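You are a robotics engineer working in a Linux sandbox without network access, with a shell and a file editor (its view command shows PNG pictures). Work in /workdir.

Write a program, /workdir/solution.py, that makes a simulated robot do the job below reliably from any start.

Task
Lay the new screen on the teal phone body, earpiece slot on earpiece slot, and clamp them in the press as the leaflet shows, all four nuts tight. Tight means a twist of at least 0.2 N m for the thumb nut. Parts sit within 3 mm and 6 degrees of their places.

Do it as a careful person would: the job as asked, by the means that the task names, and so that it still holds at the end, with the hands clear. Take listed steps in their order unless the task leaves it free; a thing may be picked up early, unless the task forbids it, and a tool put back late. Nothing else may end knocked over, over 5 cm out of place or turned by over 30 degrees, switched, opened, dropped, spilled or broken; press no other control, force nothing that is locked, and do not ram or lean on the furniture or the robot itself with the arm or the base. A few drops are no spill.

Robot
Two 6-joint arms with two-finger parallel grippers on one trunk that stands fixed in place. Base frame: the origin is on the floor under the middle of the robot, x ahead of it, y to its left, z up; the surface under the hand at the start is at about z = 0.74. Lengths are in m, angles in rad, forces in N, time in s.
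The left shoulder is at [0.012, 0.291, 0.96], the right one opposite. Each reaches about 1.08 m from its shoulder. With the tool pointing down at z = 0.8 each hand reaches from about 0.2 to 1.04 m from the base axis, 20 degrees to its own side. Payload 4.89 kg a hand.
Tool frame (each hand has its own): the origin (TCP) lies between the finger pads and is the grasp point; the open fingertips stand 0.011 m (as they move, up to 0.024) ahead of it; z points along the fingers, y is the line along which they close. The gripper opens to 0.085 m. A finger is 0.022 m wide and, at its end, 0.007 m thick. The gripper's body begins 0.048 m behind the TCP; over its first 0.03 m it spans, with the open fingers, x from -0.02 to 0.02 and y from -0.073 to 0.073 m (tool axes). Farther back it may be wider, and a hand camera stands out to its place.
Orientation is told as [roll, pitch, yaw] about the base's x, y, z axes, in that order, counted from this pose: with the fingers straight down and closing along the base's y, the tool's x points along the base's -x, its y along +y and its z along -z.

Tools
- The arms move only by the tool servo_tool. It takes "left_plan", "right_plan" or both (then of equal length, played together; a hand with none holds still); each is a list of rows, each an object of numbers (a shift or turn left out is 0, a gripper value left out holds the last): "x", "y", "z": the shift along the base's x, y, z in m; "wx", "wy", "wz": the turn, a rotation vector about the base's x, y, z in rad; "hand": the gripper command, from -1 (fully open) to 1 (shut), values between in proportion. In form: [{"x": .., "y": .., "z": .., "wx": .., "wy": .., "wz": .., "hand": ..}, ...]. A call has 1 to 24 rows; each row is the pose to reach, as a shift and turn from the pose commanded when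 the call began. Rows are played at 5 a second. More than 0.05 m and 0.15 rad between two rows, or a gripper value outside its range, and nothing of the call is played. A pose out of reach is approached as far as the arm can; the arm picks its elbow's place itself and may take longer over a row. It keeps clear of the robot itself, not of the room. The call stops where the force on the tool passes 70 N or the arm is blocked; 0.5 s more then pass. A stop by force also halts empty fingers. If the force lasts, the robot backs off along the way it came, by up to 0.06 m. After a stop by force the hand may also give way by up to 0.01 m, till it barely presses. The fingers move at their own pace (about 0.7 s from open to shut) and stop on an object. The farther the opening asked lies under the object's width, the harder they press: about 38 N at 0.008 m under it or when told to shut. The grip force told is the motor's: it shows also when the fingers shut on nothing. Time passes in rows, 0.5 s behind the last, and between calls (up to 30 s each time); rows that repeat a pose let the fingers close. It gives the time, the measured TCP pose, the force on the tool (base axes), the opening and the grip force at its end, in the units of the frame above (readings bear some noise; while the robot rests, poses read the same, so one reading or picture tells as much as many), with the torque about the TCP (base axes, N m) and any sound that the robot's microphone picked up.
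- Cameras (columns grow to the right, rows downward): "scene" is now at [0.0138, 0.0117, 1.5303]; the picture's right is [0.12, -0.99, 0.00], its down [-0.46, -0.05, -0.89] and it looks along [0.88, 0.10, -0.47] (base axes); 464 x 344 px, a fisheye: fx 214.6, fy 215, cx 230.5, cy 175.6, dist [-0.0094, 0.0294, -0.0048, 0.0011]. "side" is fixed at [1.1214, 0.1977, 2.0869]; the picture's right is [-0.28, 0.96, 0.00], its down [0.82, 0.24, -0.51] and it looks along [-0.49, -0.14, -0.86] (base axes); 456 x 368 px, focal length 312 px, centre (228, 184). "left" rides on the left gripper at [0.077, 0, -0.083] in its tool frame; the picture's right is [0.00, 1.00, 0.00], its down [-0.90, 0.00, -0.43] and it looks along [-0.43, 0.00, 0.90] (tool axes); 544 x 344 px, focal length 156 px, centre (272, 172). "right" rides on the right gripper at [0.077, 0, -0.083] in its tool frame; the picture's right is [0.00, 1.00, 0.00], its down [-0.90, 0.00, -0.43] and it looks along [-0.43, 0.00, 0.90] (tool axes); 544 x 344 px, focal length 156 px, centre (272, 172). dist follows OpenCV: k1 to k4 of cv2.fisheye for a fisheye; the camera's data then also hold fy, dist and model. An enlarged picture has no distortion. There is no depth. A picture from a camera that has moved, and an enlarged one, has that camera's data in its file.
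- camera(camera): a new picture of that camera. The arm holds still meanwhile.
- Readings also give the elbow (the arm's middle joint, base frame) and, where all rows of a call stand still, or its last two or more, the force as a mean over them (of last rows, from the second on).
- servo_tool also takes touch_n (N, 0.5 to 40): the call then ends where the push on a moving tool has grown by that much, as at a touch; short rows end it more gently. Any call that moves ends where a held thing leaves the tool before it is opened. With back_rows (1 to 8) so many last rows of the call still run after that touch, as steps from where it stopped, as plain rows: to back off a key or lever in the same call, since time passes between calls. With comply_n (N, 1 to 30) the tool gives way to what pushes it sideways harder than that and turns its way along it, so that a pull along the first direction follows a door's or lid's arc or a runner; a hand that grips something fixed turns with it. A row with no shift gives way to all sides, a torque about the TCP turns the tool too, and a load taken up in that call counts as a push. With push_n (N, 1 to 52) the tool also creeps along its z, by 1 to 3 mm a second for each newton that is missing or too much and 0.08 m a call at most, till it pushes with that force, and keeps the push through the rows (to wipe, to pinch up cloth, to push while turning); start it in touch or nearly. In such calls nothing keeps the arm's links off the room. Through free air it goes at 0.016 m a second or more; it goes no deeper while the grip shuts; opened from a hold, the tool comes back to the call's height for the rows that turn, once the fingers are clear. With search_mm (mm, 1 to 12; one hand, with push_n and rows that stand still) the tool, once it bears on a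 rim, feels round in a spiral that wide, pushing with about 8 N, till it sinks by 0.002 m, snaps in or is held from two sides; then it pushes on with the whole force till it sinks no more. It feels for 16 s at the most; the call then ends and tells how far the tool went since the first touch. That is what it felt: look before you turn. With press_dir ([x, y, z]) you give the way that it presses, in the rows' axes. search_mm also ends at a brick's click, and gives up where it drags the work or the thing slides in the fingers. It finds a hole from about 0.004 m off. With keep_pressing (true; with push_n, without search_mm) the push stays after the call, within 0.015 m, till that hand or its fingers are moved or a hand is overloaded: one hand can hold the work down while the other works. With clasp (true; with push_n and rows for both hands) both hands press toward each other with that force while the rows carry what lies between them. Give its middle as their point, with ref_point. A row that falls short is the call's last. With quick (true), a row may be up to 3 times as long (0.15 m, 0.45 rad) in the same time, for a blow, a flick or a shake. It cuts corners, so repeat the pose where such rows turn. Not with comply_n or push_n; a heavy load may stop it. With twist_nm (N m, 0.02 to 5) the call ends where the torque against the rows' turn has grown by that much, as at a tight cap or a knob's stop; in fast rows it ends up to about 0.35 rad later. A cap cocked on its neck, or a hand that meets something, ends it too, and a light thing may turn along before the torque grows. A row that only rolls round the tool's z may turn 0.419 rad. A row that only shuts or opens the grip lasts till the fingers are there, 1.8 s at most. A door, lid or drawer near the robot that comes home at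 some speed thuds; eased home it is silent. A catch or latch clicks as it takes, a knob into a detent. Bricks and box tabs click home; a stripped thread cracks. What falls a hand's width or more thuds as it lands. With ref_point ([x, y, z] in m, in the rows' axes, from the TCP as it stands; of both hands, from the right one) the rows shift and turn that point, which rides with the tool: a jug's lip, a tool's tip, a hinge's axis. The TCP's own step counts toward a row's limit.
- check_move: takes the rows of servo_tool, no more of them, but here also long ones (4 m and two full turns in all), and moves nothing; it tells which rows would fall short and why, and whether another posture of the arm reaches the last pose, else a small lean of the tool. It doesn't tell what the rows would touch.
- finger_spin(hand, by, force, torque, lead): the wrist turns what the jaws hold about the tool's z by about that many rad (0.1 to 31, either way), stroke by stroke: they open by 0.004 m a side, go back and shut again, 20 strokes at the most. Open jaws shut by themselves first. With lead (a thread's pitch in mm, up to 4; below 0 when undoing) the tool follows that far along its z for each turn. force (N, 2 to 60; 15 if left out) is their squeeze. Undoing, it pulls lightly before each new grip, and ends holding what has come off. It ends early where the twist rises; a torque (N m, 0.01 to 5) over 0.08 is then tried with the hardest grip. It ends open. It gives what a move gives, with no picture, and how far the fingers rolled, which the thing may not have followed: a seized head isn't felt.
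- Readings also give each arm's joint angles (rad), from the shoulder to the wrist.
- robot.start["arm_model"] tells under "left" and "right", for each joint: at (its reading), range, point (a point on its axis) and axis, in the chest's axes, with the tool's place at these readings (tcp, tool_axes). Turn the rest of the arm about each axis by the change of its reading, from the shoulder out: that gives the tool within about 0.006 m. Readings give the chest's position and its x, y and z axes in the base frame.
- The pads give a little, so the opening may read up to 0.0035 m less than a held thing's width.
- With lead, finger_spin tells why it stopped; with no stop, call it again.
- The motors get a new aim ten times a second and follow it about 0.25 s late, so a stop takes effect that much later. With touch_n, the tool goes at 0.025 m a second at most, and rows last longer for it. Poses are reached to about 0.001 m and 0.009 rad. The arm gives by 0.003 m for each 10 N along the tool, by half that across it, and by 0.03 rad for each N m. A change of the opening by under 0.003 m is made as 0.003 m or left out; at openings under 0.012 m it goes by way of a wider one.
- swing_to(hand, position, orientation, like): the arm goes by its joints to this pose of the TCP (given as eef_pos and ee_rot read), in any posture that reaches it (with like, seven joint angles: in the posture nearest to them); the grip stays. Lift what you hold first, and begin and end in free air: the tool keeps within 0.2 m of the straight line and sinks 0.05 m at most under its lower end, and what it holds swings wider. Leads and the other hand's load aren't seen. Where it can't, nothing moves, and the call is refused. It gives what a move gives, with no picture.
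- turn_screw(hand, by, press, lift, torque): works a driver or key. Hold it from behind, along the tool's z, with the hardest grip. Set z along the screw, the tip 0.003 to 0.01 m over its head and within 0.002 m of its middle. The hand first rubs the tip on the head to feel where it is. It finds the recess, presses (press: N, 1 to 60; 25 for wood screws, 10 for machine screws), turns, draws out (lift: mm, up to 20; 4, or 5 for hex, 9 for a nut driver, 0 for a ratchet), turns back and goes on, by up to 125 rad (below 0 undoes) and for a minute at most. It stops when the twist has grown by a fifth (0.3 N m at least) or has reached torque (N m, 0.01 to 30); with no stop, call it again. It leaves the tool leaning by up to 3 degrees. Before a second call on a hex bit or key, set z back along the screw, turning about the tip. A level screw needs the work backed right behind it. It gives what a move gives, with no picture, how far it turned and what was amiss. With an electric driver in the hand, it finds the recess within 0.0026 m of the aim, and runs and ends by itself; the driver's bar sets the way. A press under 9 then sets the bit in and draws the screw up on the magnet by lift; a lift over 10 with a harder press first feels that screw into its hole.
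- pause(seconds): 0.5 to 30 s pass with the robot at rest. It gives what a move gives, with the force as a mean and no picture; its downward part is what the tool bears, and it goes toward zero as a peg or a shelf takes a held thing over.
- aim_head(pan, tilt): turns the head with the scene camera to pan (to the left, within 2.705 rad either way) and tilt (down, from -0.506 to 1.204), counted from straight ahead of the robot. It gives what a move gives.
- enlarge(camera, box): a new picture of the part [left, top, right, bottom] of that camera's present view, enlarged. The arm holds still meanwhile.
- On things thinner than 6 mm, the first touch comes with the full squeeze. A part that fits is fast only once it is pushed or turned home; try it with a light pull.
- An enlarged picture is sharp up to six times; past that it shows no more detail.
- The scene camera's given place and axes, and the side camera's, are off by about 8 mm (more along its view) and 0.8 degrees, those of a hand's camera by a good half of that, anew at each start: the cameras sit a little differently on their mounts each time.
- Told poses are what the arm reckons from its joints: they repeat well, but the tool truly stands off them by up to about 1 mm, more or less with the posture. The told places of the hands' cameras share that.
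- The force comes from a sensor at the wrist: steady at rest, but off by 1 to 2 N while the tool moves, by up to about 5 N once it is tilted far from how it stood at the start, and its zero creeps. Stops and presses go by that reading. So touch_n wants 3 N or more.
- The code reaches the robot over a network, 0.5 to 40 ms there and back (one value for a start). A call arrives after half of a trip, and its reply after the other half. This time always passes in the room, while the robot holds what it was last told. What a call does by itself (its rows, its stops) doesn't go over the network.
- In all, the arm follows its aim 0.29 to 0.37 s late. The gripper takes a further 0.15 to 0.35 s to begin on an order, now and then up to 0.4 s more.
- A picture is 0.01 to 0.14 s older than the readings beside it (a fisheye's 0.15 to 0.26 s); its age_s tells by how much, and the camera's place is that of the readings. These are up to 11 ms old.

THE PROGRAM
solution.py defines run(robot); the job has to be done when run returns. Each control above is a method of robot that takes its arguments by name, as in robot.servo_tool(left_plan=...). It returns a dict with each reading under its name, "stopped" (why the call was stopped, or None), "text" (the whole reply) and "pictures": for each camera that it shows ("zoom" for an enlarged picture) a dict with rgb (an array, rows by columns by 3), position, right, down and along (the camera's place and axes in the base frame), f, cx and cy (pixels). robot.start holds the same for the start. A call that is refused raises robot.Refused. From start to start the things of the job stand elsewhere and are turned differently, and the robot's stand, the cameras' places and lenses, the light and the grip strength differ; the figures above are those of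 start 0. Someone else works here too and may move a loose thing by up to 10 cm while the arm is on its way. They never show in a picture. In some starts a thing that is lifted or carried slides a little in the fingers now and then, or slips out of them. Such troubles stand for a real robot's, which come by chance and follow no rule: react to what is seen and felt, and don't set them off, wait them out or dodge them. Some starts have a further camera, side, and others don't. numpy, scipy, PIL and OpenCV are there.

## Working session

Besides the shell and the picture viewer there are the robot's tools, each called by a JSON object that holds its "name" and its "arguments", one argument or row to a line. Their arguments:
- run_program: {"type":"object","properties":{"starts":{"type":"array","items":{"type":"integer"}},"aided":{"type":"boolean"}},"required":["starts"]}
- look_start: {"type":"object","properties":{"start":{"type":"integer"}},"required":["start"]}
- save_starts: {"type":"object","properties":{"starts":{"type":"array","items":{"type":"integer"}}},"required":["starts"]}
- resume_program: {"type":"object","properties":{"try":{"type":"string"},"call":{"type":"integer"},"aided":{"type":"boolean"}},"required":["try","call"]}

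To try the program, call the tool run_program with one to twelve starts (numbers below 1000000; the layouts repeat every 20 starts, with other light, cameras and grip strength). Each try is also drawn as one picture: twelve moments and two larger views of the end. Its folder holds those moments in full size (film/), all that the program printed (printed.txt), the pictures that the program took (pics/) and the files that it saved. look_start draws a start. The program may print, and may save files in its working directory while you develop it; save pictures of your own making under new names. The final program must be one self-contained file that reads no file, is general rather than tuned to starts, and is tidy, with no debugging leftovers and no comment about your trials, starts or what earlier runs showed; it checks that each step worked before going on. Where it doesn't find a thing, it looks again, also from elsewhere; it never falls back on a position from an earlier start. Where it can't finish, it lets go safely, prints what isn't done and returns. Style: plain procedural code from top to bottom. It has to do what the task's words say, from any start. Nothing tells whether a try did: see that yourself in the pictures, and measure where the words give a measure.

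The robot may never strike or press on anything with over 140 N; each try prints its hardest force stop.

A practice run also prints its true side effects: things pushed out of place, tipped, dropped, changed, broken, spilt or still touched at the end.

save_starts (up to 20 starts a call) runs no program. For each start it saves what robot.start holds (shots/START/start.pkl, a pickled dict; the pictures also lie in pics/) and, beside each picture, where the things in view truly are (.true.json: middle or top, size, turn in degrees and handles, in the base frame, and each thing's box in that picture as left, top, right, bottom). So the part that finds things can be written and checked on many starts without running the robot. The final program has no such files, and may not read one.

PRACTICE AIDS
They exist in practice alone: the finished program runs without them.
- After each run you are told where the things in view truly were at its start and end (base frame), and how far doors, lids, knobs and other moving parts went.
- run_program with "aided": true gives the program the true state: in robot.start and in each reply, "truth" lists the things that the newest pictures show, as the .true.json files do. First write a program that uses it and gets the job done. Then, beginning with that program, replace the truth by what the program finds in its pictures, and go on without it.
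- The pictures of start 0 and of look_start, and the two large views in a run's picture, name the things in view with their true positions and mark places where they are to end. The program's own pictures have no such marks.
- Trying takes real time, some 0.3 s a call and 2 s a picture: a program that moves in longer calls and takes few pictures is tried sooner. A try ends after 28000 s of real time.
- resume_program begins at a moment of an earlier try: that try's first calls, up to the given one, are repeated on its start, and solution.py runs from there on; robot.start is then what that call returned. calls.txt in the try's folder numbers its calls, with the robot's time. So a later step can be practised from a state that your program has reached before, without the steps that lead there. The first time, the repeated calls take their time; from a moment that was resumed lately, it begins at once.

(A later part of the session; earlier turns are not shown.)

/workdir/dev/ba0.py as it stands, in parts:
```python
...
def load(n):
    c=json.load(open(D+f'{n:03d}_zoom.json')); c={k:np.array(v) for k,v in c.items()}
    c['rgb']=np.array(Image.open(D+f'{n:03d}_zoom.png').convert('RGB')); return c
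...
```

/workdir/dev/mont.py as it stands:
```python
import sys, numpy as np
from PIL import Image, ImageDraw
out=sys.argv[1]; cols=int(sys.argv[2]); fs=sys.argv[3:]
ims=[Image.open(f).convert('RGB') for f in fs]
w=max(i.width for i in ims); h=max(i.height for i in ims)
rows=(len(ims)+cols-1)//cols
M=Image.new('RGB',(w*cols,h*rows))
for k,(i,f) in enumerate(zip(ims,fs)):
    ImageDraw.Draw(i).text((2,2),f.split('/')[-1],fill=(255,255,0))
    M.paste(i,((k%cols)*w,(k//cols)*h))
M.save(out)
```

{"name": "run_program", "arguments": {
  "starts": [20,21,22,23,24,25,26,27,28,29,30,31],
  "aided": true
}}

```text
start 20: the program ran to its end; ended at 65 s after 74 calls; force stops 0; side effects: none; picture: runs/005_start20/film.png
truly, at the start (base frame, m): press base middle [0.85, -0.183, 0.766], turned -82.0 degrees; silicone bed middle [0.74, 0.017, 0.758], turned -86.0 degrees; bare phone body middle [0.83, 0.024, 0.76], turned -86.0 degrees; new screen middle [0.92, 0.031, 0.757], turned -86.0 degrees; soft pad middle [0.81, -0.379, 0.758], turned -93.0 degrees; pressure plate middle [0.9, -0.385, 0.759], turned -93.0 degrees; clamp bar middle [0.656, -0.36, 0.744], turned 170.0 degrees; clamp bar middle [0.717, -0.416, 0.744], turned 7.0 degrees; stop sleeve middle [0.713, -0.121, 0.751], turned -172.0 degrees; stop sleeve middle [0.656, -0.13, 0.751], turned -125.0 degrees; stop sleeve middle [0.679, -0.252, 0.751], turned 78.0 degrees; stop sleeve middle [0.959, -0.087, 0.751], turned -86.0 degrees; thumb nut middle [0.653, -0.032, 0.747], turned -108.0 degrees; thumb nut middle [0.998, -0.219, 0.747], turned 161.0 degrees; thumb nut middle [0.699, -0.168, 0.747], turned -17.0 degrees; thumb nut middle [0.736, -0.244, 0.747], turned -5.0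 degrees
truly, at the end (base frame, m): press base middle [0.85, -0.183, 0.766], turned -82.0 degrees; silicone bed middle [0.74, 0.017, 0.758], turned -86.0 degrees; bare phone body middle [0.83, 0.024, 0.76], turned -86.0 degrees; new screen middle [0.92, 0.031, 0.757], turned -86.0 degrees; soft pad middle [0.81, -0.379, 0.758], turned -93.0 degrees; pressure plate middle [0.9, -0.385, 0.759], turned -93.0 degrees; clamp bar middle [0.656, -0.36, 0.744], turned 170.0 degrees; clamp bar middle [0.717, -0.416, 0.744], turned 7.0 degrees; stop sleeve middle [0.713, -0.121, 0.751], turned -172.0 degrees; stop sleeve middle [0.656, -0.13, 0.751], turned -125.0 degrees; stop sleeve middle [0.679, -0.252, 0.751], turned 78.0 degrees; stop sleeve middle [0.959, -0.087, 0.751], turned -86.0 degrees; thumb nut middle [0.653, -0.032, 0.747], turned -108.0 degrees; thumb nut middle [0.998, -0.219, 0.747], turned 161.0 degrees; thumb nut middle [0.699, -0.168, 0.747], turned -17.0 degrees; thumb nut middle [0.736, -0.244, 0.747], turned -5.0 degrees

start 21: the program ran to its end; ended at 80 s after 75 calls; force stops 0; side effects: none; picture: runs/005_start21/film.png
truly, at the start (base frame, m): press base middle [0.724, -0.181, 0.766], turned -97.0 degrees; silicone bed middle [0.66, 0.009, 0.758], turned -93.0 degrees; bare phone body middle [0.75, 0.004, 0.76], turned -93.0 degrees; new screen middle [0.84, -0.001, 0.757], turned -93.0 degrees; soft pad middle [0.759, -0.409, 0.758], turned -93.0 degrees; pressure plate middle [0.849, -0.414, 0.759], turned -93.0 degrees; clamp bar middle [0.679, -0.463, 0.744], turned -3.0 degrees; clamp bar middle [0.557, -0.367, 0.744], turned 13.0 degrees; stop sleeve middle [0.576, 0.017, 0.751], turned 122.0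 degrees; stop sleeve middle [0.616, -0.387, 0.751], turned 171.0 degrees; stop sleeve middle [0.625, -0.109, 0.751], turned -7.0 degrees; stop sleeve middle [0.853, -0.281, 0.751], turned -28.0 degrees; thumb nut middle [0.583, -0.09, 0.747], turned -2.0 degrees; thumb nut middle [0.661, -0.32, 0.747], turned -177.0 degrees; thumb nut middle [0.604, -0.151, 0.747], turned 74.0 degrees; thumb nut middle [0.592, -0.264, 0.747], turned -4.0 degrees
truly, at the end (base frame, m): press base middle [0.724, -0.181, 0.766], turned -97.0 degrees; silicone bed middle [0.66, 0.009, 0.758], turned -93.0 degrees; bare phone body middle [0.75, 0.004, 0.76], turned -93.0 degrees; new screen middle [0.84, -0.001, 0.757], turned -93.0 degrees; soft pad middle [0.759, -0.409, 0.758], turned -93.0 degrees; pressure plate middle [0.849, -0.414, 0.759], turned -93.0 degrees; clamp bar middle [0.679, -0.463, 0.744], turned -3.0 degrees; clamp bar middle [0.557, -0.367, 0.744], turned 13.0 degrees; stop sleeve middle [0.576, 0.017, 0.751], turned 122.0 degrees; stop sleeve middle [0.616, -0.387, 0.751], turned 171.0 degrees; stop sleeve middle [0.625, -0.109, 0.751], turned -7.0 degrees; stop sleeve middle [0.853, -0.281, 0.751], turned -28.0 degrees; thumb nut middle [0.583, -0.09, 0.747], turned -2.0 degrees; thumb nut middle [0.661, -0.32, 0.747], turned -177.0 degrees; thumb nut middle [0.604, -0.151, 0.747], turned 74.0 degrees; thumb nut middle [0.592, -0.264, 0.747], turned -4.0 degrees
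STOP stopped in row 18 (right hand): the arm was blocked (forearm on something outside); the commanded pose is now the measured one
STOP stopped in row 5 (right hand): the arm was blocked (forearm on something outside); the commanded pose is now the measured one
STOP stopped in row 4 (right hand): the arm was blocked (forearm on something outside); the commanded pose is now the measured one

start 22: the program ran to its end; ended at 81 s after 79 calls; force stops 0; side effects: none; picture: runs/005_start22/film.png
truly, at the start (base frame, m): press base middle [0.661, -0.185, 0.766], turned -89.0 degrees; silicone bed middle [0.562, 0.029, 0.758], turned -92.0 degrees; bare phone body middle [0.652, 0.026, 0.76], turned -92.0 degrees; new screen middle [0.742, 0.024, 0.757], turned -92.0 degrees; soft pad middle [0.648, -0.405, 0.758], turned -90.0 degrees; pressure plate middle [0.738, -0.405, 0.759], turned -90.0 degrees; clamp bar middle [0.57, -0.408, 0.744], turned -1.0 degrees; clamp bar middle [0.489, -0.411, 0.744], turned -2.0 degrees; stop sleeve middle [0.567, -0.325, 0.751], turned -179.0 degrees; stop sleeve middle [0.493, -0.002, 0.751], turned -34.0 degrees; stop sleeve middle [0.475, -0.316, 0.751], turned 122.0 degrees; stop sleeve middle [0.445, 0.011, 0.751], turned 171.0 degrees; thumb nut middle [0.763, -0.175, 0.747], turned -85.0 degrees; thumb nut middle [0.556, -0.241, 0.747], turned -7.0 degrees; thumb nut middle [0.438, -0.224, 0.747], turned 45.0 degrees; thumb nut middle [0.531, -0.171, 0.747], turned -99.0 degrees
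truly, at the end (base frame, m): press base middle [0.661, -0.185, 0.766], turned -89.0 degrees; silicone bed middle [0.562, 0.029, 0.758], turned -92.0 degrees; bare phone body middle [0.652, 0.026, 0.76], turned -92.0 degrees; new screen middle [0.742, 0.024, 0.757], turned -92.0 degrees; soft pad middle [0.648, -0.405, 0.758], turned -90.0 degrees; pressure plate middle [0.738, -0.405, 0.759], turned -90.0 degrees; clamp bar middle [0.57, -0.408, 0.744], turned -1.0 degrees; clamp bar middle [0.489, -0.411, 0.744], turned -2.0 degrees; stop sleeve middle [0.567, -0.325, 0.751], turned -179.0 degrees; stop sleeve middle [0.493, -0.002, 0.751], turned -34.0 degrees; stop sleeve middle [0.475, -0.316, 0.751], turned 122.0 degrees; stop sleeve middle [0.445, 0.011, 0.751], turned 171.0 degrees; thumb nut middle [0.763, -0.175, 0.747], turned -85.0 degrees; thumb nut middle [0.556, -0.241, 0.747], turned -7.0 degrees; thumb nut middle [0.438, -0.224, 0.747], turned 45.0 degrees; thumb nut middle [0.531, -0.171, 0.747], turned -99.0 degrees

start 23: the program ran to its end; ended at 87 s after 76 calls; force stops 0; side effects: none; picture: runs/005_start23/film.png
truly, at the start (base frame, m): press base middle [0.803, -0.284, 0.766], turned 177.0 degrees; silicone bed middle [0.615, -0.077, 0.758], turned -92.0 degrees; bare phone body middle [0.705, -0.08, 0.76], turned -92.0 degrees; new screen middle [0.795, -0.082, 0.757], turned -92.0 degrees; soft pad middle [0.71, -0.475, 0.758], turned -90.0 degrees; pressure plate middle [0.8, -0.475, 0.759], turned -90.0 degrees; clamp bar middle [0.615, -0.637, 0.744], turned -80.0 degrees; clamp bar middle [0.625, -0.503, 0.744], turned 166.0 degrees; stop sleeve middle [0.876, -0.104, 0.751], turned 146.0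 degrees; stop sleeve middle [0.639, -0.357, 0.751], turned -5.0 degrees; stop sleeve middle [0.884, -0.448, 0.751], turned 0.0 degrees; stop sleeve middle [0.641, -0.195, 0.751], turned -57.0 degrees; thumb nut middle [0.627, -0.307, 0.747], turned -104.0 degrees; thumb nut middle [0.541, -0.216, 0.747], turned 27.0 degrees; thumb nut middle [0.562, -0.341, 0.747], turned -71.0 degrees; thumb nut middle [0.539, -0.058, 0.747], turned -51.0 degrees
truly, at the end (base frame, m): press base middle [0.803, -0.284, 0.766], turned 177.0 degrees; silicone bed middle [0.615, -0.077, 0.758], turned -92.0 degrees; bare phone body middle [0.705, -0.08, 0.76], turned -92.0 degrees; new screen middle [0.795, -0.082, 0.757], turned -92.0 degrees; soft pad middle [0.71, -0.475, 0.758], turned -90.0 degrees; pressure plate middle [0.8, -0.475, 0.759], turned -90.0 degrees; clamp bar middle [0.615, -0.637, 0.744], turned -80.0 degrees; clamp bar middle [0.625, -0.503, 0.744], turned 166.0 degrees; stop sleeve middle [0.876, -0.104, 0.751], turned 146.0 degrees; stop sleeve middle [0.639, -0.357, 0.751], turned -5.0 degrees; stop sleeve middle [0.884, -0.448, 0.751], turned 0.0 degrees; stop sleeve middle [0.641, -0.195, 0.751], turned -57.0 degrees; thumb nut middle [0.627, -0.307, 0.747], turned -104.0 degrees; thumb nut middle [0.541, -0.216, 0.747], turned 27.0 degrees; thumb nut middle [0.562, -0.341, 0.747], turned -71.0 degrees; thumb nut middle [0.539, -0.058, 0.747], turned -51.0 degrees

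start 24: the program ran to its end; ended at 77 s after 79 calls; force stops 0; side effects: none; picture: runs/005_start24/film.png
truly, at the start (base frame, m): press base middle [0.89, -0.294, 0.766], turned -101.0 degrees; silicone bed middle [0.762, -0.054, 0.758], turned -100.0 degrees; bare phone body middle [0.85, -0.07, 0.76], turned -100.0 degrees; new screen middle [0.939, -0.086, 0.757], turned -100.0 degrees; soft pad middle [0.835, -0.486, 0.758], turned -118.0 degrees; pressure plate middle [0.914, -0.529, 0.759], turned -118.0 degrees; clamp bar middle [0.68, -0.467, 0.744], turned -6.0 degrees; clamp bar middle [0.637, -0.455, 0.744], turned 2.0 degrees; stop sleeve middle [0.728, -0.392, 0.751], turned 14.0 degrees; stop sleeve middle [0.749, -0.309, 0.751], turned -90.0 degrees; stop sleeve middle [0.692, -0.21, 0.751], turned -150.0 degrees; stop sleeve middle [0.731, -0.431, 0.751], turned -13.0 degrees; thumb nut middle [0.769, -0.254, 0.747], turned 76.0 degrees; thumb nut middle [0.665, -0.106, 0.747], turned 55.0 degrees; thumb nut middle [0.672, -0.287, 0.747], turned 80.0 degrees; thumb nut middle [0.682, -0.6, 0.747], turned -64.0 degrees
truly, at the end (base frame, m): press base middle [0.89, -0.294, 0.766], turned -101.0 degrees; silicone bed middle [0.762, -0.054, 0.758], turned -100.0 degrees; bare phone body middle [0.85, -0.07, 0.76], turned -100.0 degrees; new screen middle [0.939, -0.086, 0.757], turned -100.0 degrees; soft pad middle [0.835, -0.486, 0.758], turned -118.0 degrees; pressure plate middle [0.914, -0.529, 0.759], turned -118.0 degrees; clamp bar middle [0.68, -0.467, 0.744], turned -6.0 degrees; clamp bar middle [0.637, -0.455, 0.744], turned 2.0 degrees; stop sleeve middle [0.728, -0.392, 0.751], turned 14.0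 degrees; stop sleeve middle [0.749, -0.309, 0.751], turned -90.0 degrees; stop sleeve middle [0.692, -0.21, 0.751], turned -150.0 degrees; stop sleeve middle [0.731, -0.431, 0.751], turned -13.0 degrees; thumb nut middle [0.769, -0.254, 0.747], turned 76.0 degrees; thumb nut middle [0.665, -0.106, 0.747], turned 55.0 degrees; thumb nut middle [0.672, -0.287, 0.747], turned 80.0 degrees; thumb nut middle [0.682, -0.6, 0.747], turned -64.0 degrees

start 25: the program ran to its end; ended at 80 s after 80 calls; force stops 0; side effects: none; picture: runs/005_start25/film.png
truly, at the start (base frame, m): press base middle [0.711, -0.278, 0.766], turned -97.0 degrees; silicone bed middle [0.563, -0.091, 0.758], turned -87.0 degrees; bare phone body middle [0.652, -0.087, 0.76], turned -87.0 degrees; new screen middle [0.742, -0.082, 0.757], turned -87.0 degrees; soft pad middle [0.677, -0.484, 0.758], turned -97.0 degrees; pressure plate middle [0.767, -0.496, 0.759], turned -97.0 degrees; clamp bar middle [0.525, -0.444, 0.744], turned 53.0 degrees; clamp bar middle [0.544, -0.6, 0.744], turned 44.0 degrees; stop sleeve middle [0.848, -0.211, 0.751], turned -84.0 degrees; stop sleeve middle [0.513, -0.345, 0.751], turned -122.0 degrees; stop sleeve middle [0.477, -0.163, 0.751], turned 69.0 degrees; stop sleeve middle [0.618, -0.197, 0.751], turned -79.0 degrees; thumb nut middle [0.844, -0.158, 0.747], turned -45.0 degrees; thumb nut middle [0.497, -0.282, 0.747], turned 39.0 degrees; thumb nut middle [0.593, -0.291, 0.747], turned 119.0 degrees; thumb nut middle [0.485, -0.034, 0.747], turned -102.0 degrees
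truly, at the end (base frame, m): press base middle [0.711, -0.278, 0.766], turned -97.0 degrees; silicone bed middle [0.563, -0.091, 0.758], turned -87.0 degrees; bare phone body middle [0.652, -0.087, 0.76], turned -87.0 degrees; new screen middle [0.742, -0.082, 0.757], turned -87.0 degrees; soft pad middle [0.677, -0.484, 0.758], turned -97.0 degrees; pressure plate middle [0.767, -0.496, 0.759], turned -97.0 degrees; clamp bar middle [0.525, -0.444, 0.744], turned 53.0 degrees; clamp bar middle [0.544, -0.6, 0.744], turned 44.0 degrees; stop sleeve middle [0.848, -0.211, 0.751], turned -84.0 degrees; stop sleeve middle [0.513, -0.345, 0.751], turned -122.0 degrees; stop sleeve middle [0.477, -0.163, 0.751], turned 69.0 degrees; stop sleeve middle [0.618, -0.197, 0.751], turned -79.0 degrees; thumb nut middle [0.844, -0.158, 0.747], turned -45.0 degrees; thumb nut middle [0.497, -0.282, 0.747], turned 39.0 degrees; thumb nut middle [0.593, -0.291, 0.747], turned 119.0 degrees; thumb nut middle [0.485, -0.034, 0.747], turned -102.0 degrees

start 26: the program ran to its end; ended at 77 s after 79 calls; force stops 0; side effects: none; picture: runs/005_start26/film.png
truly, at the start (base frame, m): press base middle [0.627, -0.181, 0.766], turned -97.0 degrees; silicone bed middle [0.52, 0.015, 0.758], turned -90.0 degrees; bare phone body middle [0.61, 0.015, 0.76], turned -90.0 degrees; new screen middle [0.7, 0.015, 0.757], turned -90.0 degrees; soft pad middle [0.62, -0.399, 0.758], turned -72.0 degrees; pressure plate middle [0.705, -0.371, 0.759], turned -72.0 degrees; clamp bar middle [0.465, -0.398, 0.744], turned -20.0 degrees; clamp bar middle [0.525, -0.343, 0.744], turned -2.0 degrees; stop sleeve middle [0.477, -0.295, 0.751], turned 53.0 degrees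; stop sleeve middle [0.531, -0.158, 0.751], turned -51.0 degrees; stop sleeve middle [0.767, 0.012, 0.751], turned 22.0 degrees; stop sleeve middle [0.527, -0.223, 0.751], turned 119.0 degrees; thumb nut middle [0.487, -0.159, 0.747], turned 112.0 degrees; thumb nut middle [0.728, -0.205, 0.747], turned 102.0 degrees; thumb nut middle [0.434, -0.093, 0.747], turned 78.0 degrees; thumb nut middle [0.445, 0.051, 0.747], turned -162.0 degrees
truly, at the end (base frame, m): press base middle [0.627, -0.181, 0.766], turned -97.0 degrees; silicone bed middle [0.52, 0.015, 0.758], turned -90.0 degrees; bare phone body middle [0.61, 0.015, 0.76], turned -90.0 degrees; new screen middle [0.7, 0.015, 0.757], turned -90.0 degrees; soft pad middle [0.62, -0.399, 0.758], turned -72.0 degrees; pressure plate middle [0.705, -0.371, 0.759], turned -72.0 degrees; clamp bar middle [0.465, -0.398, 0.744], turned -20.0 degrees; clamp bar middle [0.525, -0.343, 0.744], turned -2.0 degrees; stop sleeve middle [0.477, -0.295, 0.751], turned 53.0 degrees; stop sleeve middle [0.531, -0.158, 0.751], turned -51.0 degrees; stop sleeve middle [0.767, 0.012, 0.751], turned 22.0 degrees; stop sleeve middle [0.527, -0.223, 0.751], turned 119.0 degrees; thumb nut middle [0.487, -0.159, 0.747], turned 112.0 degrees; thumb nut middle [0.728, -0.205, 0.747], turned 102.0 degrees; thumb nut middle [0.434, -0.093, 0.747], turned 78.0 degrees; thumb nut middle [0.445, 0.051, 0.747], turned -162.0 degrees

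start 27: the program ran to its end; ended at 74 s after 79 calls; force stops 0; side effects: none; picture: runs/005_start27/film.png
truly, at the start (base frame, m): press base middle [0.752, -0.168, 0.766], turned -89.0 degrees; silicone bed middle [0.645, 0.028, 0.758], turned -95.0 degrees; bare phone body middle [0.735, 0.02, 0.76], turned -95.0 degrees; new screen middle [0.824, 0.013, 0.757], turned -95.0 degrees; soft pad middle [0.713, -0.379, 0.758], turned -90.0 degrees; pressure plate middle [0.803, -0.379, 0.759], turned -90.0 degrees; clamp bar middle [0.568, -0.419, 0.744], turned 11.0 degrees; clamp bar middle [0.644, -0.44, 0.744], turned -177.0 degrees; stop sleeve middle [0.658, -0.277, 0.751], turned -76.0 degrees; stop sleeve middle [0.883, -0.211, 0.751], turned -151.0 degrees; stop sleeve middle [0.59, -0.305, 0.751], turned 46.0 degrees; stop sleeve middle [0.87, -0.398, 0.751], turned 129.0 degrees; thumb nut middle [0.565, 0.043, 0.747], turned -38.0 degrees; thumb nut middle [0.552, -0.061, 0.747], turned -10.0 degrees; thumb nut middle [0.531, -0.31, 0.747], turned 156.0 degrees; thumb nut middle [0.573, -0.204, 0.747], turned -19.0 degrees
truly, at the end (base frame, m): press base middle [0.752, -0.168, 0.766], turned -89.0 degrees; silicone bed middle [0.645, 0.028, 0.758], turned -95.0 degrees; bare phone body middle [0.735, 0.02, 0.76], turned -95.0 degrees; new screen middle [0.824, 0.013, 0.757], turned -95.0 degrees; soft pad middle [0.713, -0.379, 0.758], turned -90.0 degrees; pressure plate middle [0.803, -0.379, 0.759], turned -90.0 degrees; clamp bar middle [0.568, -0.419, 0.744], turned 11.0 degrees; clamp bar middle [0.644, -0.44, 0.744], turned -177.0 degrees; stop sleeve middle [0.658, -0.277, 0.751], turned -76.0 degrees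; stop sleeve middle [0.883, -0.211, 0.751], turned -151.0 degrees; stop sleeve middle [0.59, -0.305, 0.751], turned 46.0 degrees; stop sleeve middle [0.87, -0.398, 0.751], turned 129.0 degrees; thumb nut middle [0.565, 0.043, 0.747], turned -38.0 degrees; thumb nut middle [0.552, -0.061, 0.747], turned -10.0 degrees; thumb nut middle [0.531, -0.31, 0.747], turned 156.0 degrees; thumb nut middle [0.573, -0.204, 0.747], turned -19.0 degrees

start 28: the program ran to its end; ended at 75 s after 74 calls; force stops 0; side effects: none; picture: runs/005_start28/film.png
truly, at the start (base frame, m): press base middle [0.73, -0.164, 0.766], turned -97.0 degrees; silicone bed middle [0.57, 0.015, 0.758], turned -90.0 degrees; bare phone body middle [0.66, 0.015, 0.76], turned -90.0 degrees; new screen middle [0.75, 0.015, 0.757], turned -90.0 degrees; soft pad middle [0.659, -0.387, 0.758], turned -91.0 degrees; pressure plate middle [0.749, -0.388, 0.759], turned -91.0 degrees; clamp bar middle [0.556, -0.492, 0.744], turned -40.0 degrees; clamp bar middle [0.83, -0.36, 0.744], turned -3.0 degrees; stop sleeve middle [0.695, 0.135, 0.751], turned -3.0 degrees; stop sleeve middle [0.825, -0.054, 0.751], turned 179.0 degrees; stop sleeve middle [0.596, -0.262, 0.751], turned -96.0 degrees; stop sleeve middle [0.594, -0.148, 0.751], turned -98.0 degrees; thumb nut middle [0.571, -0.197, 0.747], turned -106.0 degrees; thumb nut middle [0.517, -0.3, 0.747], turned 97.0 degrees; thumb nut middle [0.613, -0.095, 0.747], turned -158.0 degrees; thumb nut middle [0.495, 0.012, 0.747], turned 123.0 degrees
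truly, at the end (base frame, m): press base middle [0.73, -0.164, 0.766], turned -97.0 degrees; silicone bed middle [0.57, 0.015, 0.758], turned -90.0 degrees; bare phone body middle [0.66, 0.015, 0.76], turned -90.0 degrees; new screen middle [0.75, 0.015, 0.757], turned -90.0 degrees; soft pad middle [0.659, -0.387, 0.758], turned -91.0 degrees; pressure plate middle [0.749, -0.388, 0.759], turned -91.0 degrees; clamp bar middle [0.556, -0.492, 0.744], turned -40.0 degrees; clamp bar middle [0.83, -0.36, 0.744], turned -3.0 degrees; stop sleeve middle [0.695, 0.135, 0.751], turned -3.0 degrees; stop sleeve middle [0.825, -0.054, 0.751], turned 179.0 degrees; stop sleeve middle [0.596, -0.262, 0.751], turned -96.0 degrees; stop sleeve middle [0.594, -0.148, 0.751], turned -98.0 degrees; thumb nut middle [0.571, -0.197, 0.747], turned -106.0 degrees; thumb nut middle [0.517, -0.3, 0.747], turned 97.0 degrees; thumb nut middle [0.613, -0.095, 0.747], turned -158.0 degrees; thumb nut middle [0.495, 0.012, 0.747], turned 123.0 degrees
STOP stopped in row 17 (right hand): the arm was blocked (forearm on something outside); the commanded pose is now the measured one
STOP stopped in row 2 (right hand): the arm was blocked (forearm on something outside); the commanded pose is now the measured one
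STOP stopped in row 2 (right hand): the arm was blocked (forearm on something outside); the commanded pose is now the measured one

start 29: the program ran to its end; ended at 77 s after 76 calls; force stops 0; side effects: none; picture: runs/005_start29/film.png
truly, at the start (base frame, m): press base middle [0.746, -0.17, 0.766], turned -88.0 degrees; silicone bed middle [0.618, 0.032, 0.758], turned -89.0 degrees; bare phone body middle [0.708, 0.034, 0.76], turned -89.0 degrees; new screen middle [0.798, 0.035, 0.757], turned -89.0 degrees; soft pad middle [0.745, -0.416, 0.758], turned -68.0 degrees; pressure plate middle [0.829, -0.382, 0.759], turned -68.0 degrees; clamp bar middle [0.562, -0.406, 0.744], turned 1.0 degrees; clamp bar middle [0.61, -0.398, 0.744], turned 6.0 degrees; stop sleeve middle [0.836, -0.076, 0.751], turned -56.0 degrees; stop sleeve middle [0.558, -0.246, 0.751], turned 74.0 degrees; stop sleeve middle [0.653, -0.344, 0.751], turned 116.0 degrees; stop sleeve middle [0.54, 0.06, 0.751], turned 164.0 degrees; thumb nut middle [0.628, -0.241, 0.747], turned 143.0 degrees; thumb nut middle [0.608, -0.155, 0.747], turned -102.0 degrees; thumb nut middle [0.883, -0.135, 0.747], turned 96.0 degrees; thumb nut middle [0.532, -0.319, 0.747], turned -122.0 degrees
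truly, at the end (base frame, m): press base middle [0.746, -0.17, 0.766], turned -88.0 degrees; silicone bed middle [0.618, 0.032, 0.758], turned -89.0 degrees; bare phone body middle [0.708, 0.034, 0.76], turned -89.0 degrees; new screen middle [0.798, 0.035, 0.757], turned -89.0 degrees; soft pad middle [0.745, -0.416, 0.758], turned -68.0 degrees; pressure plate middle [0.829, -0.382, 0.759], turned -68.0 degrees; clamp bar middle [0.562, -0.406, 0.744], turned 1.0 degrees; clamp bar middle [0.61, -0.398, 0.744], turned 6.0 degrees; stop sleeve middle [0.836, -0.076, 0.751], turned -56.0 degrees; stop sleeve middle [0.558, -0.246, 0.751], turned 74.0 degrees; stop sleeve middle [0.653, -0.344, 0.751], turned 116.0 degrees; stop sleeve middle [0.54, 0.06, 0.751], turned 164.0 degrees; thumb nut middle [0.628, -0.241, 0.747], turned 143.0 degrees; thumb nut middle [0.608, -0.155, 0.747], turned -102.0 degrees; thumb nut middle [0.883, -0.135, 0.747], turned 96.0 degrees; thumb nut middle [0.532, -0.319, 0.747], turned -122.0 degrees

start 30: the program ran to its end; ended at 80 s after 75 calls; force stops 0; side effects: none; picture: runs/005_start30/film.png
truly, at the start (base frame, m): press base middle [0.727, -0.224, 0.766], turned 147.0 degrees; silicone bed middle [0.555, -0.003, 0.758], turned -95.0 degrees; bare phone body middle [0.645, -0.011, 0.76], turned -95.0 degrees; new screen middle [0.735, -0.019, 0.757], turned -95.0 degrees; soft pad middle [0.651, -0.434, 0.758], turned -95.0 degrees; pressure plate middle [0.741, -0.441, 0.759], turned -95.0 degrees; clamp bar middle [0.569, -0.564, 0.744], turned 9.0 degrees; clamp bar middle [0.571, -0.4, 0.744], turned 1.0 degrees; stop sleeve middle [0.527, -0.365, 0.751], turned -34.0 degrees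; stop sleeve middle [0.532, -0.326, 0.751], turned -32.0 degrees; stop sleeve middle [0.496, -0.151, 0.751], turned 121.0 degrees; stop sleeve middle [0.501, -0.235, 0.751], turned -118.0 degrees; thumb nut middle [0.585, -0.221, 0.747], turned 48.0 degrees; thumb nut middle [0.526, -0.428, 0.747], turned -76.0 degrees; thumb nut middle [0.572, -0.299, 0.747], turned 4.0 degrees; thumb nut middle [0.824, -0.517, 0.747], turned 15.0 degrees
truly, at the end (base frame, m): press base middle [0.727, -0.224, 0.766], turned 147.0 degrees; silicone bed middle [0.555, -0.003, 0.758], turned -95.0 degrees; bare phone body middle [0.645, -0.011, 0.76], turned -95.0 degrees; new screen middle [0.735, -0.019, 0.757], turned -95.0 degrees; soft pad middle [0.651, -0.434, 0.758], turned -95.0 degrees; pressure plate middle [0.741, -0.441, 0.759], turned -95.0 degrees; clamp bar middle [0.569, -0.564, 0.744], turned 9.0 degrees; clamp bar middle [0.571, -0.4, 0.744], turned 1.0 degrees; stop sleeve middle [0.527, -0.365, 0.751], turned -34.0 degrees; stop sleeve middle [0.532, -0.326, 0.751], turned -32.0 degrees; stop sleeve middle [0.496, -0.151, 0.751], turned 121.0 degrees; stop sleeve middle [0.501, -0.235, 0.751], turned -118.0 degrees; thumb nut middle [0.585, -0.221, 0.747], turned 48.0 degrees; thumb nut middle [0.526, -0.428, 0.747], turned -76.0 degrees; thumb nut middle [0.572, -0.299, 0.747], turned 4.0 degrees; thumb nut middle [0.824, -0.517, 0.747], turned 15.0 degrees
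STOP stopped in row 5 (right hand): the arm was blocked; the commanded pose is now the measured one
STOP stopped in row 2 (right hand): the arm was blocked (forearm on something outside); the commanded pose is now the measured one
STOP stopped in row 1 (right hand): the arm was blocked; the commanded pose is now the measured one

start 31: the program ran to its end; ended at 69 s after 79 calls; force stops 0; side effects: none; picture: runs/005_start31/film.png
truly, at the start (base frame, m): press base middle [0.745, -0.216, 0.766], turned -5.0 degrees; silicone bed middle [0.62, 0.015, 0.758], turned -90.0 degrees; bare phone body middle [0.71, 0.015, 0.76], turned -90.0 degrees; new screen middle [0.8, 0.015, 0.757], turned -90.0 degrees; soft pad middle [0.741, -0.4, 0.758], turned -91.0 degrees; pressure plate middle [0.831, -0.401, 0.759], turned -91.0 degrees; clamp bar middle [0.584, -0.346, 0.744], turned 4.0 degrees; clamp bar middle [0.636, -0.352, 0.744], turned 16.0 degrees; stop sleeve middle [0.632, -0.166, 0.751], turned -138.0 degrees; stop sleeve middle [0.89, -0.066, 0.751], turned -20.0 degrees; stop sleeve middle [0.722, -0.112, 0.751], turned 51.0 degrees; stop sleeve middle [0.593, -0.247, 0.751], turned 45.0 degrees; thumb nut middle [0.614, -0.117, 0.747], turned -112.0 degrees; thumb nut middle [0.534, -0.032, 0.747], turned 149.0 degrees; thumb nut middle [0.528, 0.05, 0.747], turned -78.0 degrees; thumb nut middle [0.589, -0.18, 0.747], turned 16.0 degrees
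truly, at the end (base frame, m): press base middle [0.745, -0.216, 0.766], turned -5.0 degrees; silicone bed middle [0.62, 0.015, 0.758], turned -90.0 degrees; bare phone body middle [0.71, 0.015, 0.76], turned -90.0 degrees; new screen middle [0.8, 0.015, 0.757], turned -90.0 degrees; soft pad middle [0.741, -0.4, 0.758], turned -91.0 degrees; pressure plate middle [0.831, -0.401, 0.759], turned -91.0 degrees; clamp bar middle [0.584, -0.346, 0.744], turned 4.0 degrees; clamp bar middle [0.636, -0.352, 0.744], turned 16.0 degrees; stop sleeve middle [0.632, -0.166, 0.751], turned -138.0 degrees; stop sleeve middle [0.89, -0.066, 0.751], turned -20.0 degrees; stop sleeve middle [0.722, -0.112, 0.751], turned 51.0 degrees; stop sleeve middle [0.593, -0.247, 0.751], turned 45.0 degrees; thumb nut middle [0.614, -0.117, 0.747], turned -112.0 degrees; thumb nut middle [0.534, -0.032, 0.747], turned 149.0 degrees; thumb nut middle [0.528, 0.05, 0.747], turned -78.0 degrees; thumb nut middle [0.589, -0.18, 0.747], turned 16.0 degrees
```

```bash
cd /workdir; ls runs/005_start21 runs/005_start21/film; python3 - <<'E'
import json,glob,numpy as np
for s in (21,28,30):
    print(s)
    for f in sorted(glob.glob(f'runs/005_start{s}/pics/*.json')):
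        if '000_' in f: continue
        c=json.load(open(f)); R=np.c_[c['right'],c['down'],c['along']]
        Rc=np.c_[[0,1,0],[-0.9027,0,-0.4303],[-0.4303,0,0.9027]]
        Rt=R@Rc.T; p=np.array(c['position'])-Rt@[0.077,0,-0.083]
        print('  ',f.split('/')[-1],p.round(3),np.degrees(np.arctan2(-Rt[1,0],-Rt[0,0])).round(0))
E
cd runs; python3 ../dev/mont.py ../m1.png 3 005_start21/pics/000_side.png 005_start28/pics/000_side.png 005_start30/pics/000_side.png 005_start21/pics/*_right.png 005_start30/pics/0[0-9][1-9]_right.png
```

```text
runs/005_start21:
calls.txt
data.pkl
film
film.png
pics
printed.txt
solution.py

runs/005_start21/film:
00_0s.png
01_5s.png
02_11s.png
03_22s.png
04_27s.png
05_33s.png
06_39s.png
07_48s.png
08_54s.png
09_69s.png
10_75s.png
11_80s.png
21
   005_right.json [ 0.58  -0.249  1.08 ] 0.0
   008_zoom.json [ 0.584 -0.381  1.019] -0.0
   012_zoom.json [ 0.584 -0.031  1.019] -0.0
   015_zoom.json [ 0.745 -0.03   1.02 ] -0.0
   019_zoom.json [ 0.744 -0.381  1.02 ] -0.0
   025_zoom.json [ 0.724 -0.181  0.85 ] 83.0
   033_zoom.json [0.66  0.009 0.83 ] 87.0
   041_zoom.json [0.75  0.005 0.83 ] 87.0
   049_zoom.json [ 0.84 -0.    0.83] 87.0
   057_zoom.json [ 0.759 -0.409  0.83 ] -93.0
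   065_zoom.json [ 0.849 -0.414  0.83 ] -93.0
   070_zoom.json [ 0.71  -0.43   0.849] 56.0
   077_zoom.json [0.576 0.018 0.83 ] 0.0
   085_zoom.json [ 0.583 -0.089  0.83 ] 0.0
28
   006_right.json [ 0.58 -0.25  1.08] 0.0
   009_zoom.json [ 0.591 -0.363  1.02 ] 0.0
   013_zoom.json [ 0.59  -0.012  1.02 ] 0.0
   016_zoom.json [ 0.751 -0.013  1.02 ] 0.0
   020_zoom.json [ 0.75  -0.363  1.02 ] 0.0
   026_zoom.json [ 0.731 -0.163  0.85 ] 83.0
   032_zoom.json [0.569 0.015 0.829] 90.0
   038_zoom.json [0.66  0.015 0.83 ] 90.0
   046_zoom.json [0.75  0.016 0.829] 90.0
   055_zoom.json [ 0.702 -0.195  0.86 ] -177.0
   063_zoom.json [ 0.7   -0.194  0.859] -176.0
   069_zoom.json [ 0.57  -0.438  0.854] 62.0
   076_zoom.json [0.696 0.136 0.83 ] 0.0
   084_zoom.json [ 0.572 -0.197  0.83 ] 0.0
30
   006_right.json [ 0.58 -0.25  1.08] 0.0
   009_zoom.json [ 0.588 -0.424  1.02 ] -0.0
   013_zoom.json [ 0.588 -0.075  1.02 ] 0.0
   016_zoom.json [ 0.748 -0.075  1.02 ] 0.0
   020_zoom.json [ 0.749 -0.424  1.02 ] 0.0
   026_zoom.json [ 0.727 -0.224  0.85 ] 147.0
   034_zoom.json [ 0.556 -0.003  0.83 ] 85.0
   042_zoom.json [ 0.646 -0.011  0.83 ] 85.0
   050_zoom.json [ 0.735 -0.019  0.83 ] 85.0
   057_zoom.json [ 0.651 -0.435  0.829] -95.0
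   065_zoom.json [ 0.741 -0.442  0.831] -95.0
   071_zoom.json [ 0.592 -0.503  0.853] -83.0
   078_zoom.json [ 0.528 -0.366  0.829] 0.0
   086_zoom.json [ 0.586 -0.221  0.83 ] 0.0
```

View /workdir/m1.png

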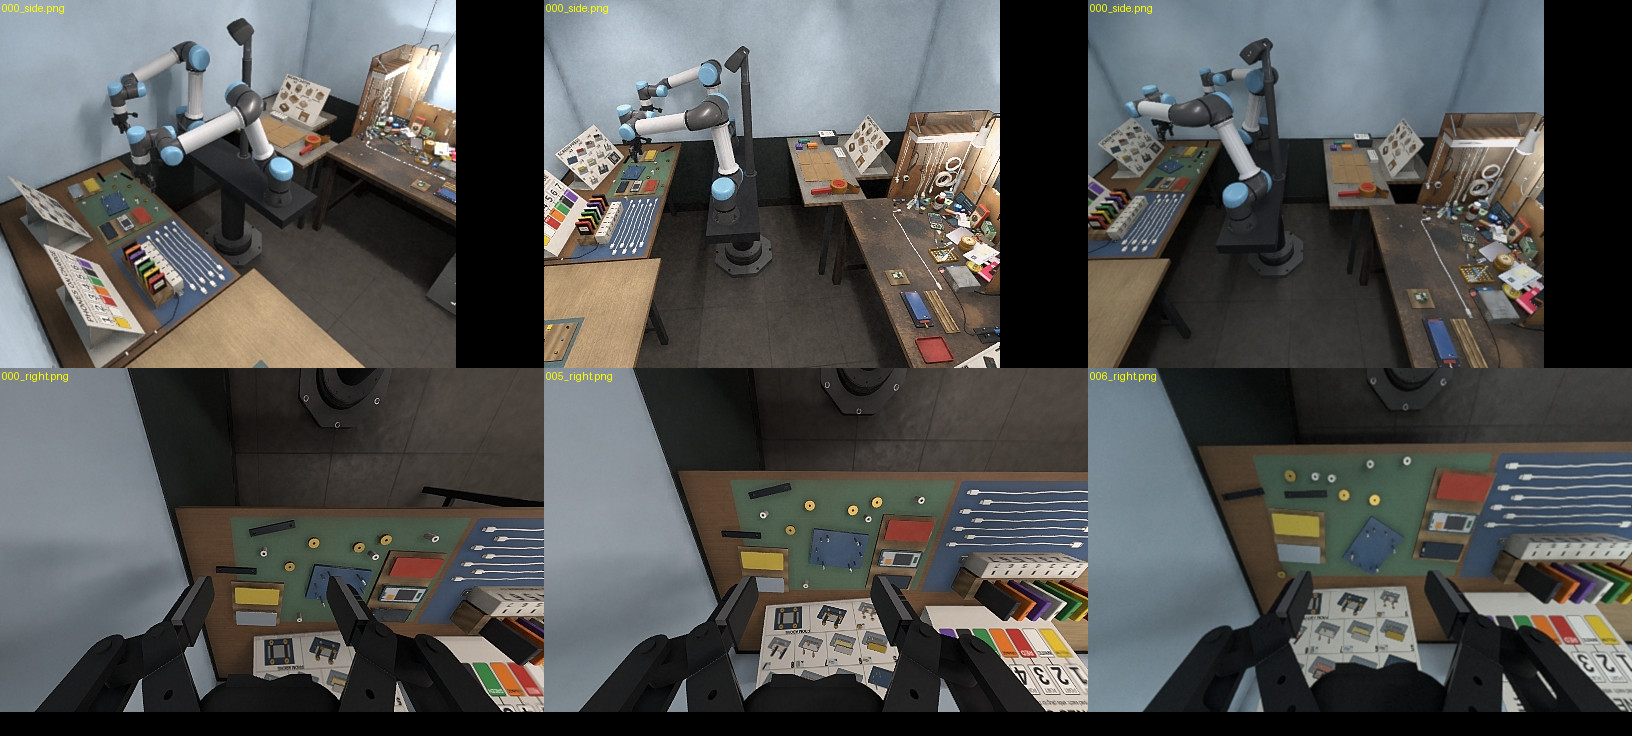

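```bash
cd /workdir; cat > dev/vis0.py <<'E'
import numpy as np, cv2, pickle
from PIL import Image
def proj(c,P):
    d=np.asarray(P)-c['position']
    z=d@c['along']
    return np.stack([c['cx']+c['f']*(d@c['right'])/z, c['cy']+c['f']*(d@c['down'])/z],-1)
def ortho(c,x0,x1,y0,y1,z,res):
    xs=np.arange(x1,x0,-res); ys=np.arange(y1,y0,-res)
    P=np.stack([*np.meshgrid(xs,ys,indexing='ij'),np.full((len(xs),len(ys)),z)],-1)
    u=proj(c,P).astype(np.float32)
    return cv2.remap(c['rgb'],u[...,0],u[...,1],cv2.INTER_LINEAR)
E
python3 - <<'E'
import sys; sys.path.insert(0,'dev')
from vis0 import *
ims=[]
for s in (21,28,30,23):
    out,T=pickle.load(open(f'runs/005_start{s}/data.pkl','rb'))
    c=out[0][2]
    o=ortho(c,0.35,1.1,-0.85,0.3,0.74,0.0016)
    for y in np.arange(-0.8,0.3,0.1):
        u=int((0.3-y)/0.0016); cv2.line(o,(u,0),(u,12),(255,255,0)); cv2.putText(o,f'{y:.1f}',(u-12,24),0,0.35,(255,255,0))
    for x in np.arange(0.4,1.1,0.1):
        v=int((1.1-x)/0.0016); cv2.line(o,(0,v),(12,v),(255,255,0)); cv2.putText(o,f'{x:.1f}',(14,v+3),0,0.35,(255,255,0))
    ims.append(o)
Image.fromarray(np.vstack([np.hstack(ims[:2]),np.hstack(ims[2:])])).save('m1.png')
E
```

```text
(no output)
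```

View /workdir/m1.png

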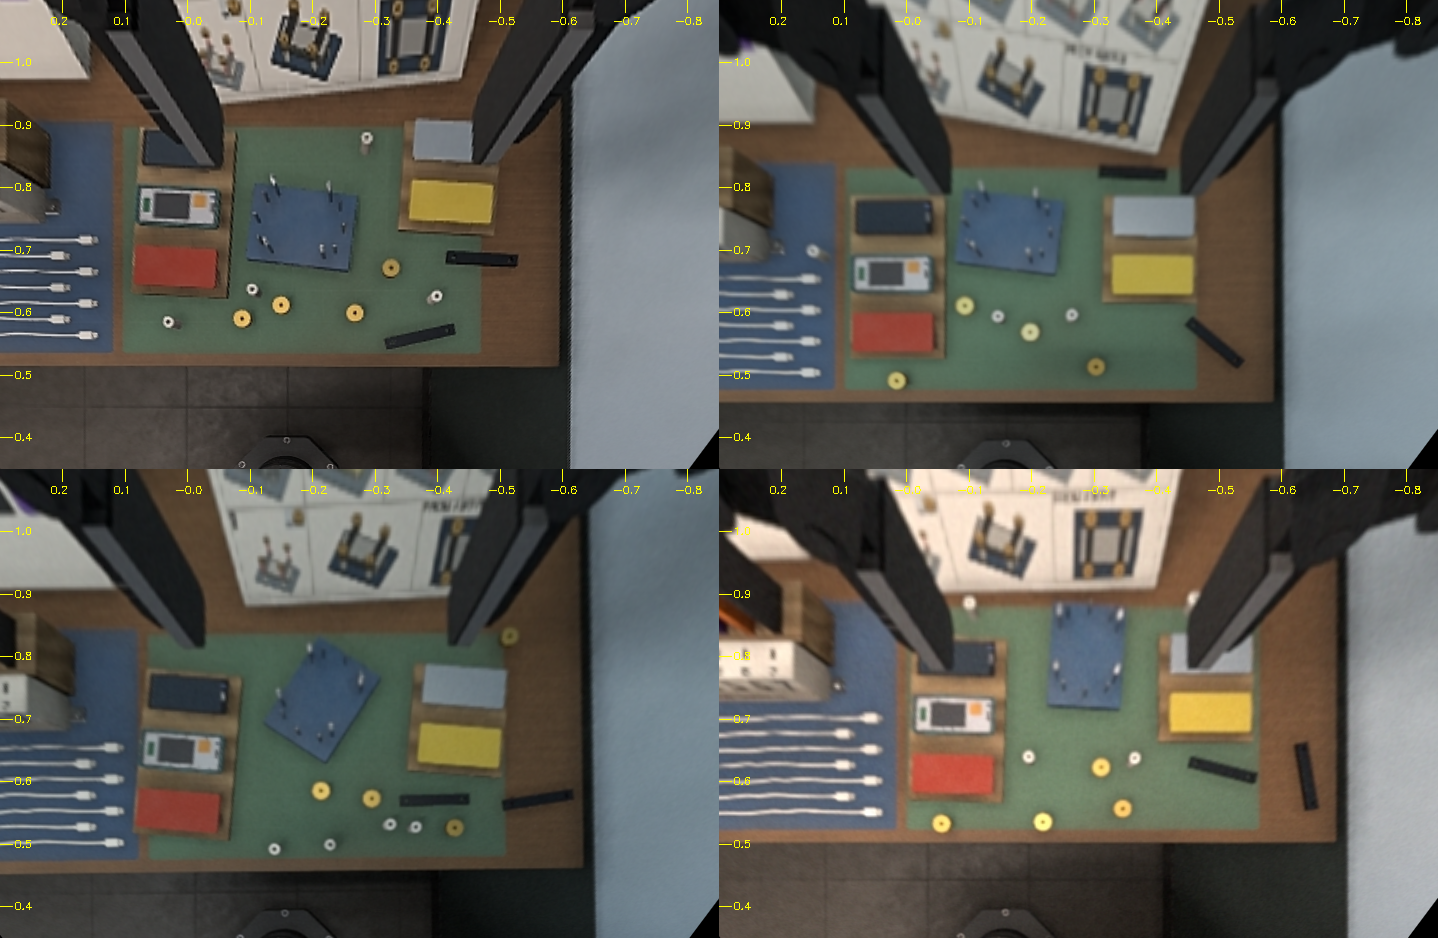

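```bash
cd /workdir; cat > dev/walls.py <<'E'
import sys,json,glob; sys.path.insert(0,'dev')
from vis0 import *
for s in range(20):
    st=pickle.load(open(f'shots/{s}/start.pkl','rb'))
    c=st['pictures']['right']
    o=ortho(c,0.35,0.8,-0.85,0.3,0.74,0.002).astype(float)+1
    brown=(o[...,0]>1.25*o[...,2])&(o[...,0]>1.12*o[...,1])&(o[...,0]>45)
    col=brown.sum(0); edge=0.3-0.002*np.max(np.where(col>25)[0])
    seen={}
    for f in sorted(glob.glob(f'shots/{s}/pics/*.true.json')):
        for t in json.load(open(f))['things']: seen[(t['name'],tuple(t['centre']))]=t
    wall=edge-0.016; L=[]
    for t in seen.values():
        x,y=t['centre'][:2]; d=np.hypot(x-.06,y+.42); phi=np.arctan2(y+.42,x-.06)-np.arcsin(.134/d); r=np.sqrt(d*d-.134**2)-.1
        m=-.42+r*np.sin(phi)-0.07-wall
        if m<0.03: L.append(f"{t['name'].split()[-1]}({x},{y},{t['yaw']}) m={m:.3f}")
        if d>0.9: L.append(f"{t['name'].split()[-1]}({x},{y}) FAR {d:.3f}")
    print(s,round(edge,3),'; '.join(L))
E
python3 dev/walls.py
```

```text
0 -0.58 screen(0.92,0.031) FAR 0.971; pad(0.81,-0.379,-93.0) m=0.026; plate(0.9,-0.385,-93.0) m=0.020; bar(0.717,-0.416,7.0) m=-0.002; sleeve(0.959,-0.087) FAR 0.959; nut(0.998,-0.219) FAR 0.959
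1 -0.594 pad(0.759,-0.409,-93.0) m=0.017; plate(0.849,-0.414,-93.0) m=0.010; bar(0.679,-0.463,-3.0) m=-0.023
2 -0.588 pad(0.648,-0.404,-90.0) m=0.019; plate(0.738,-0.404,-90.0) m=0.015; bar(0.57,-0.408,0.0) m=0.020; bar(0.49,-0.411,-2.0) m=0.024
3 -0.696 bar(0.615,-0.637,-80.0) m=-0.049
4 -0.694 screen(0.939,-0.086) FAR 0.940; plate(0.914,-0.529,-118.0) m=0.010; nut(0.682,-0.6,-64.0) m=-0.031
5 -0.686 bar(0.544,-0.6,44.0) m=-0.019
6 -0.596 
7 -0.588 bar(0.568,-0.419,11.0) m=0.012; bar(0.644,-0.44,-177.0) m=-0.009; sleeve(0.87,-0.398,129.0) m=0.017
8 -0.594 bar(0.556,-0.492,-40.0) m=-0.034
9 -0.586 pad(0.745,-0.416,-68.0) m=0.003; plate(0.829,-0.382,-68.0) m=0.030; bar(0.562,-0.406,1.0) m=0.020; bar(0.61,-0.398,6.0) m=0.023
10 -0.642 bar(0.569,-0.564,9.0) m=-0.041; nut(0.824,-0.517,15.0) m=-0.027
11 -0.592 pad(0.741,-0.4,-91.0) m=0.023; plate(0.831,-0.401,-91.0) m=0.019; sleeve(0.89,-0.066) FAR 0.902
12 -0.638 pad(0.745,-0.454,-64.0) m=0.024; nut(0.636,-0.535,-6.0) m=-0.032
13 -0.642 nut(0.571,-0.523,-161.0) m=-0.011; nut(0.473,-0.53,91.0) m=0.001
14 -0.692 pad(0.716,-0.518,-98.0) m=0.029; plate(0.805,-0.531,-98.0) m=0.012; nut(0.62,-0.576,74.0) m=-0.007; nut(0.555,-0.59,6.0) m=-0.008
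15 -0.594 bar(0.634,-0.402,-177.0) m=0.027; sleeve(0.604,-0.496,-108.0) m=-0.043
16 -0.64 bar(0.511,-0.508,177.0) m=0.007
17 -0.594 
18 -0.58 screen(0.842,0.038) FAR 0.906; pad(0.751,-0.393,-82.0) m=0.016; plate(0.841,-0.38,-82.0) m=0.025; bar(0.667,-0.385,4.0) m=0.025; bar(0.627,-0.396,3.0) m=0.018
19 -0.644 plate(0.721,-0.463,-113.0) m=0.024; bar(0.522,-0.565,-180.0) m=-0.032
```

```bash
cd /workdir; python3 - <<'E'
import sys; sys.path.insert(0,'dev')
from vis0 import *
rows=[]
for s in range(20,32):
    out,T=pickle.load(open(f'runs/005_start{s}/data.pkl','rb'))
    r=[]
    for tag,k,c,tr in out[5:]:
        t=tr[0]; x,y,_=t['centre']; h=0.03 if t['size'][1]<0.03 else 0.1 if tag=='press base' else 0.075
        o=ortho(c,x-h,x+h,y-h,y+h,t['foot_top_z'][1] if tag!='press base' else .754,h/70)
        r.append(o[:140,:140])
    rows.append(np.hstack(r))
Image.fromarray(np.vstack(rows)).save('m1.png')
E
```

```text
(no output)
```

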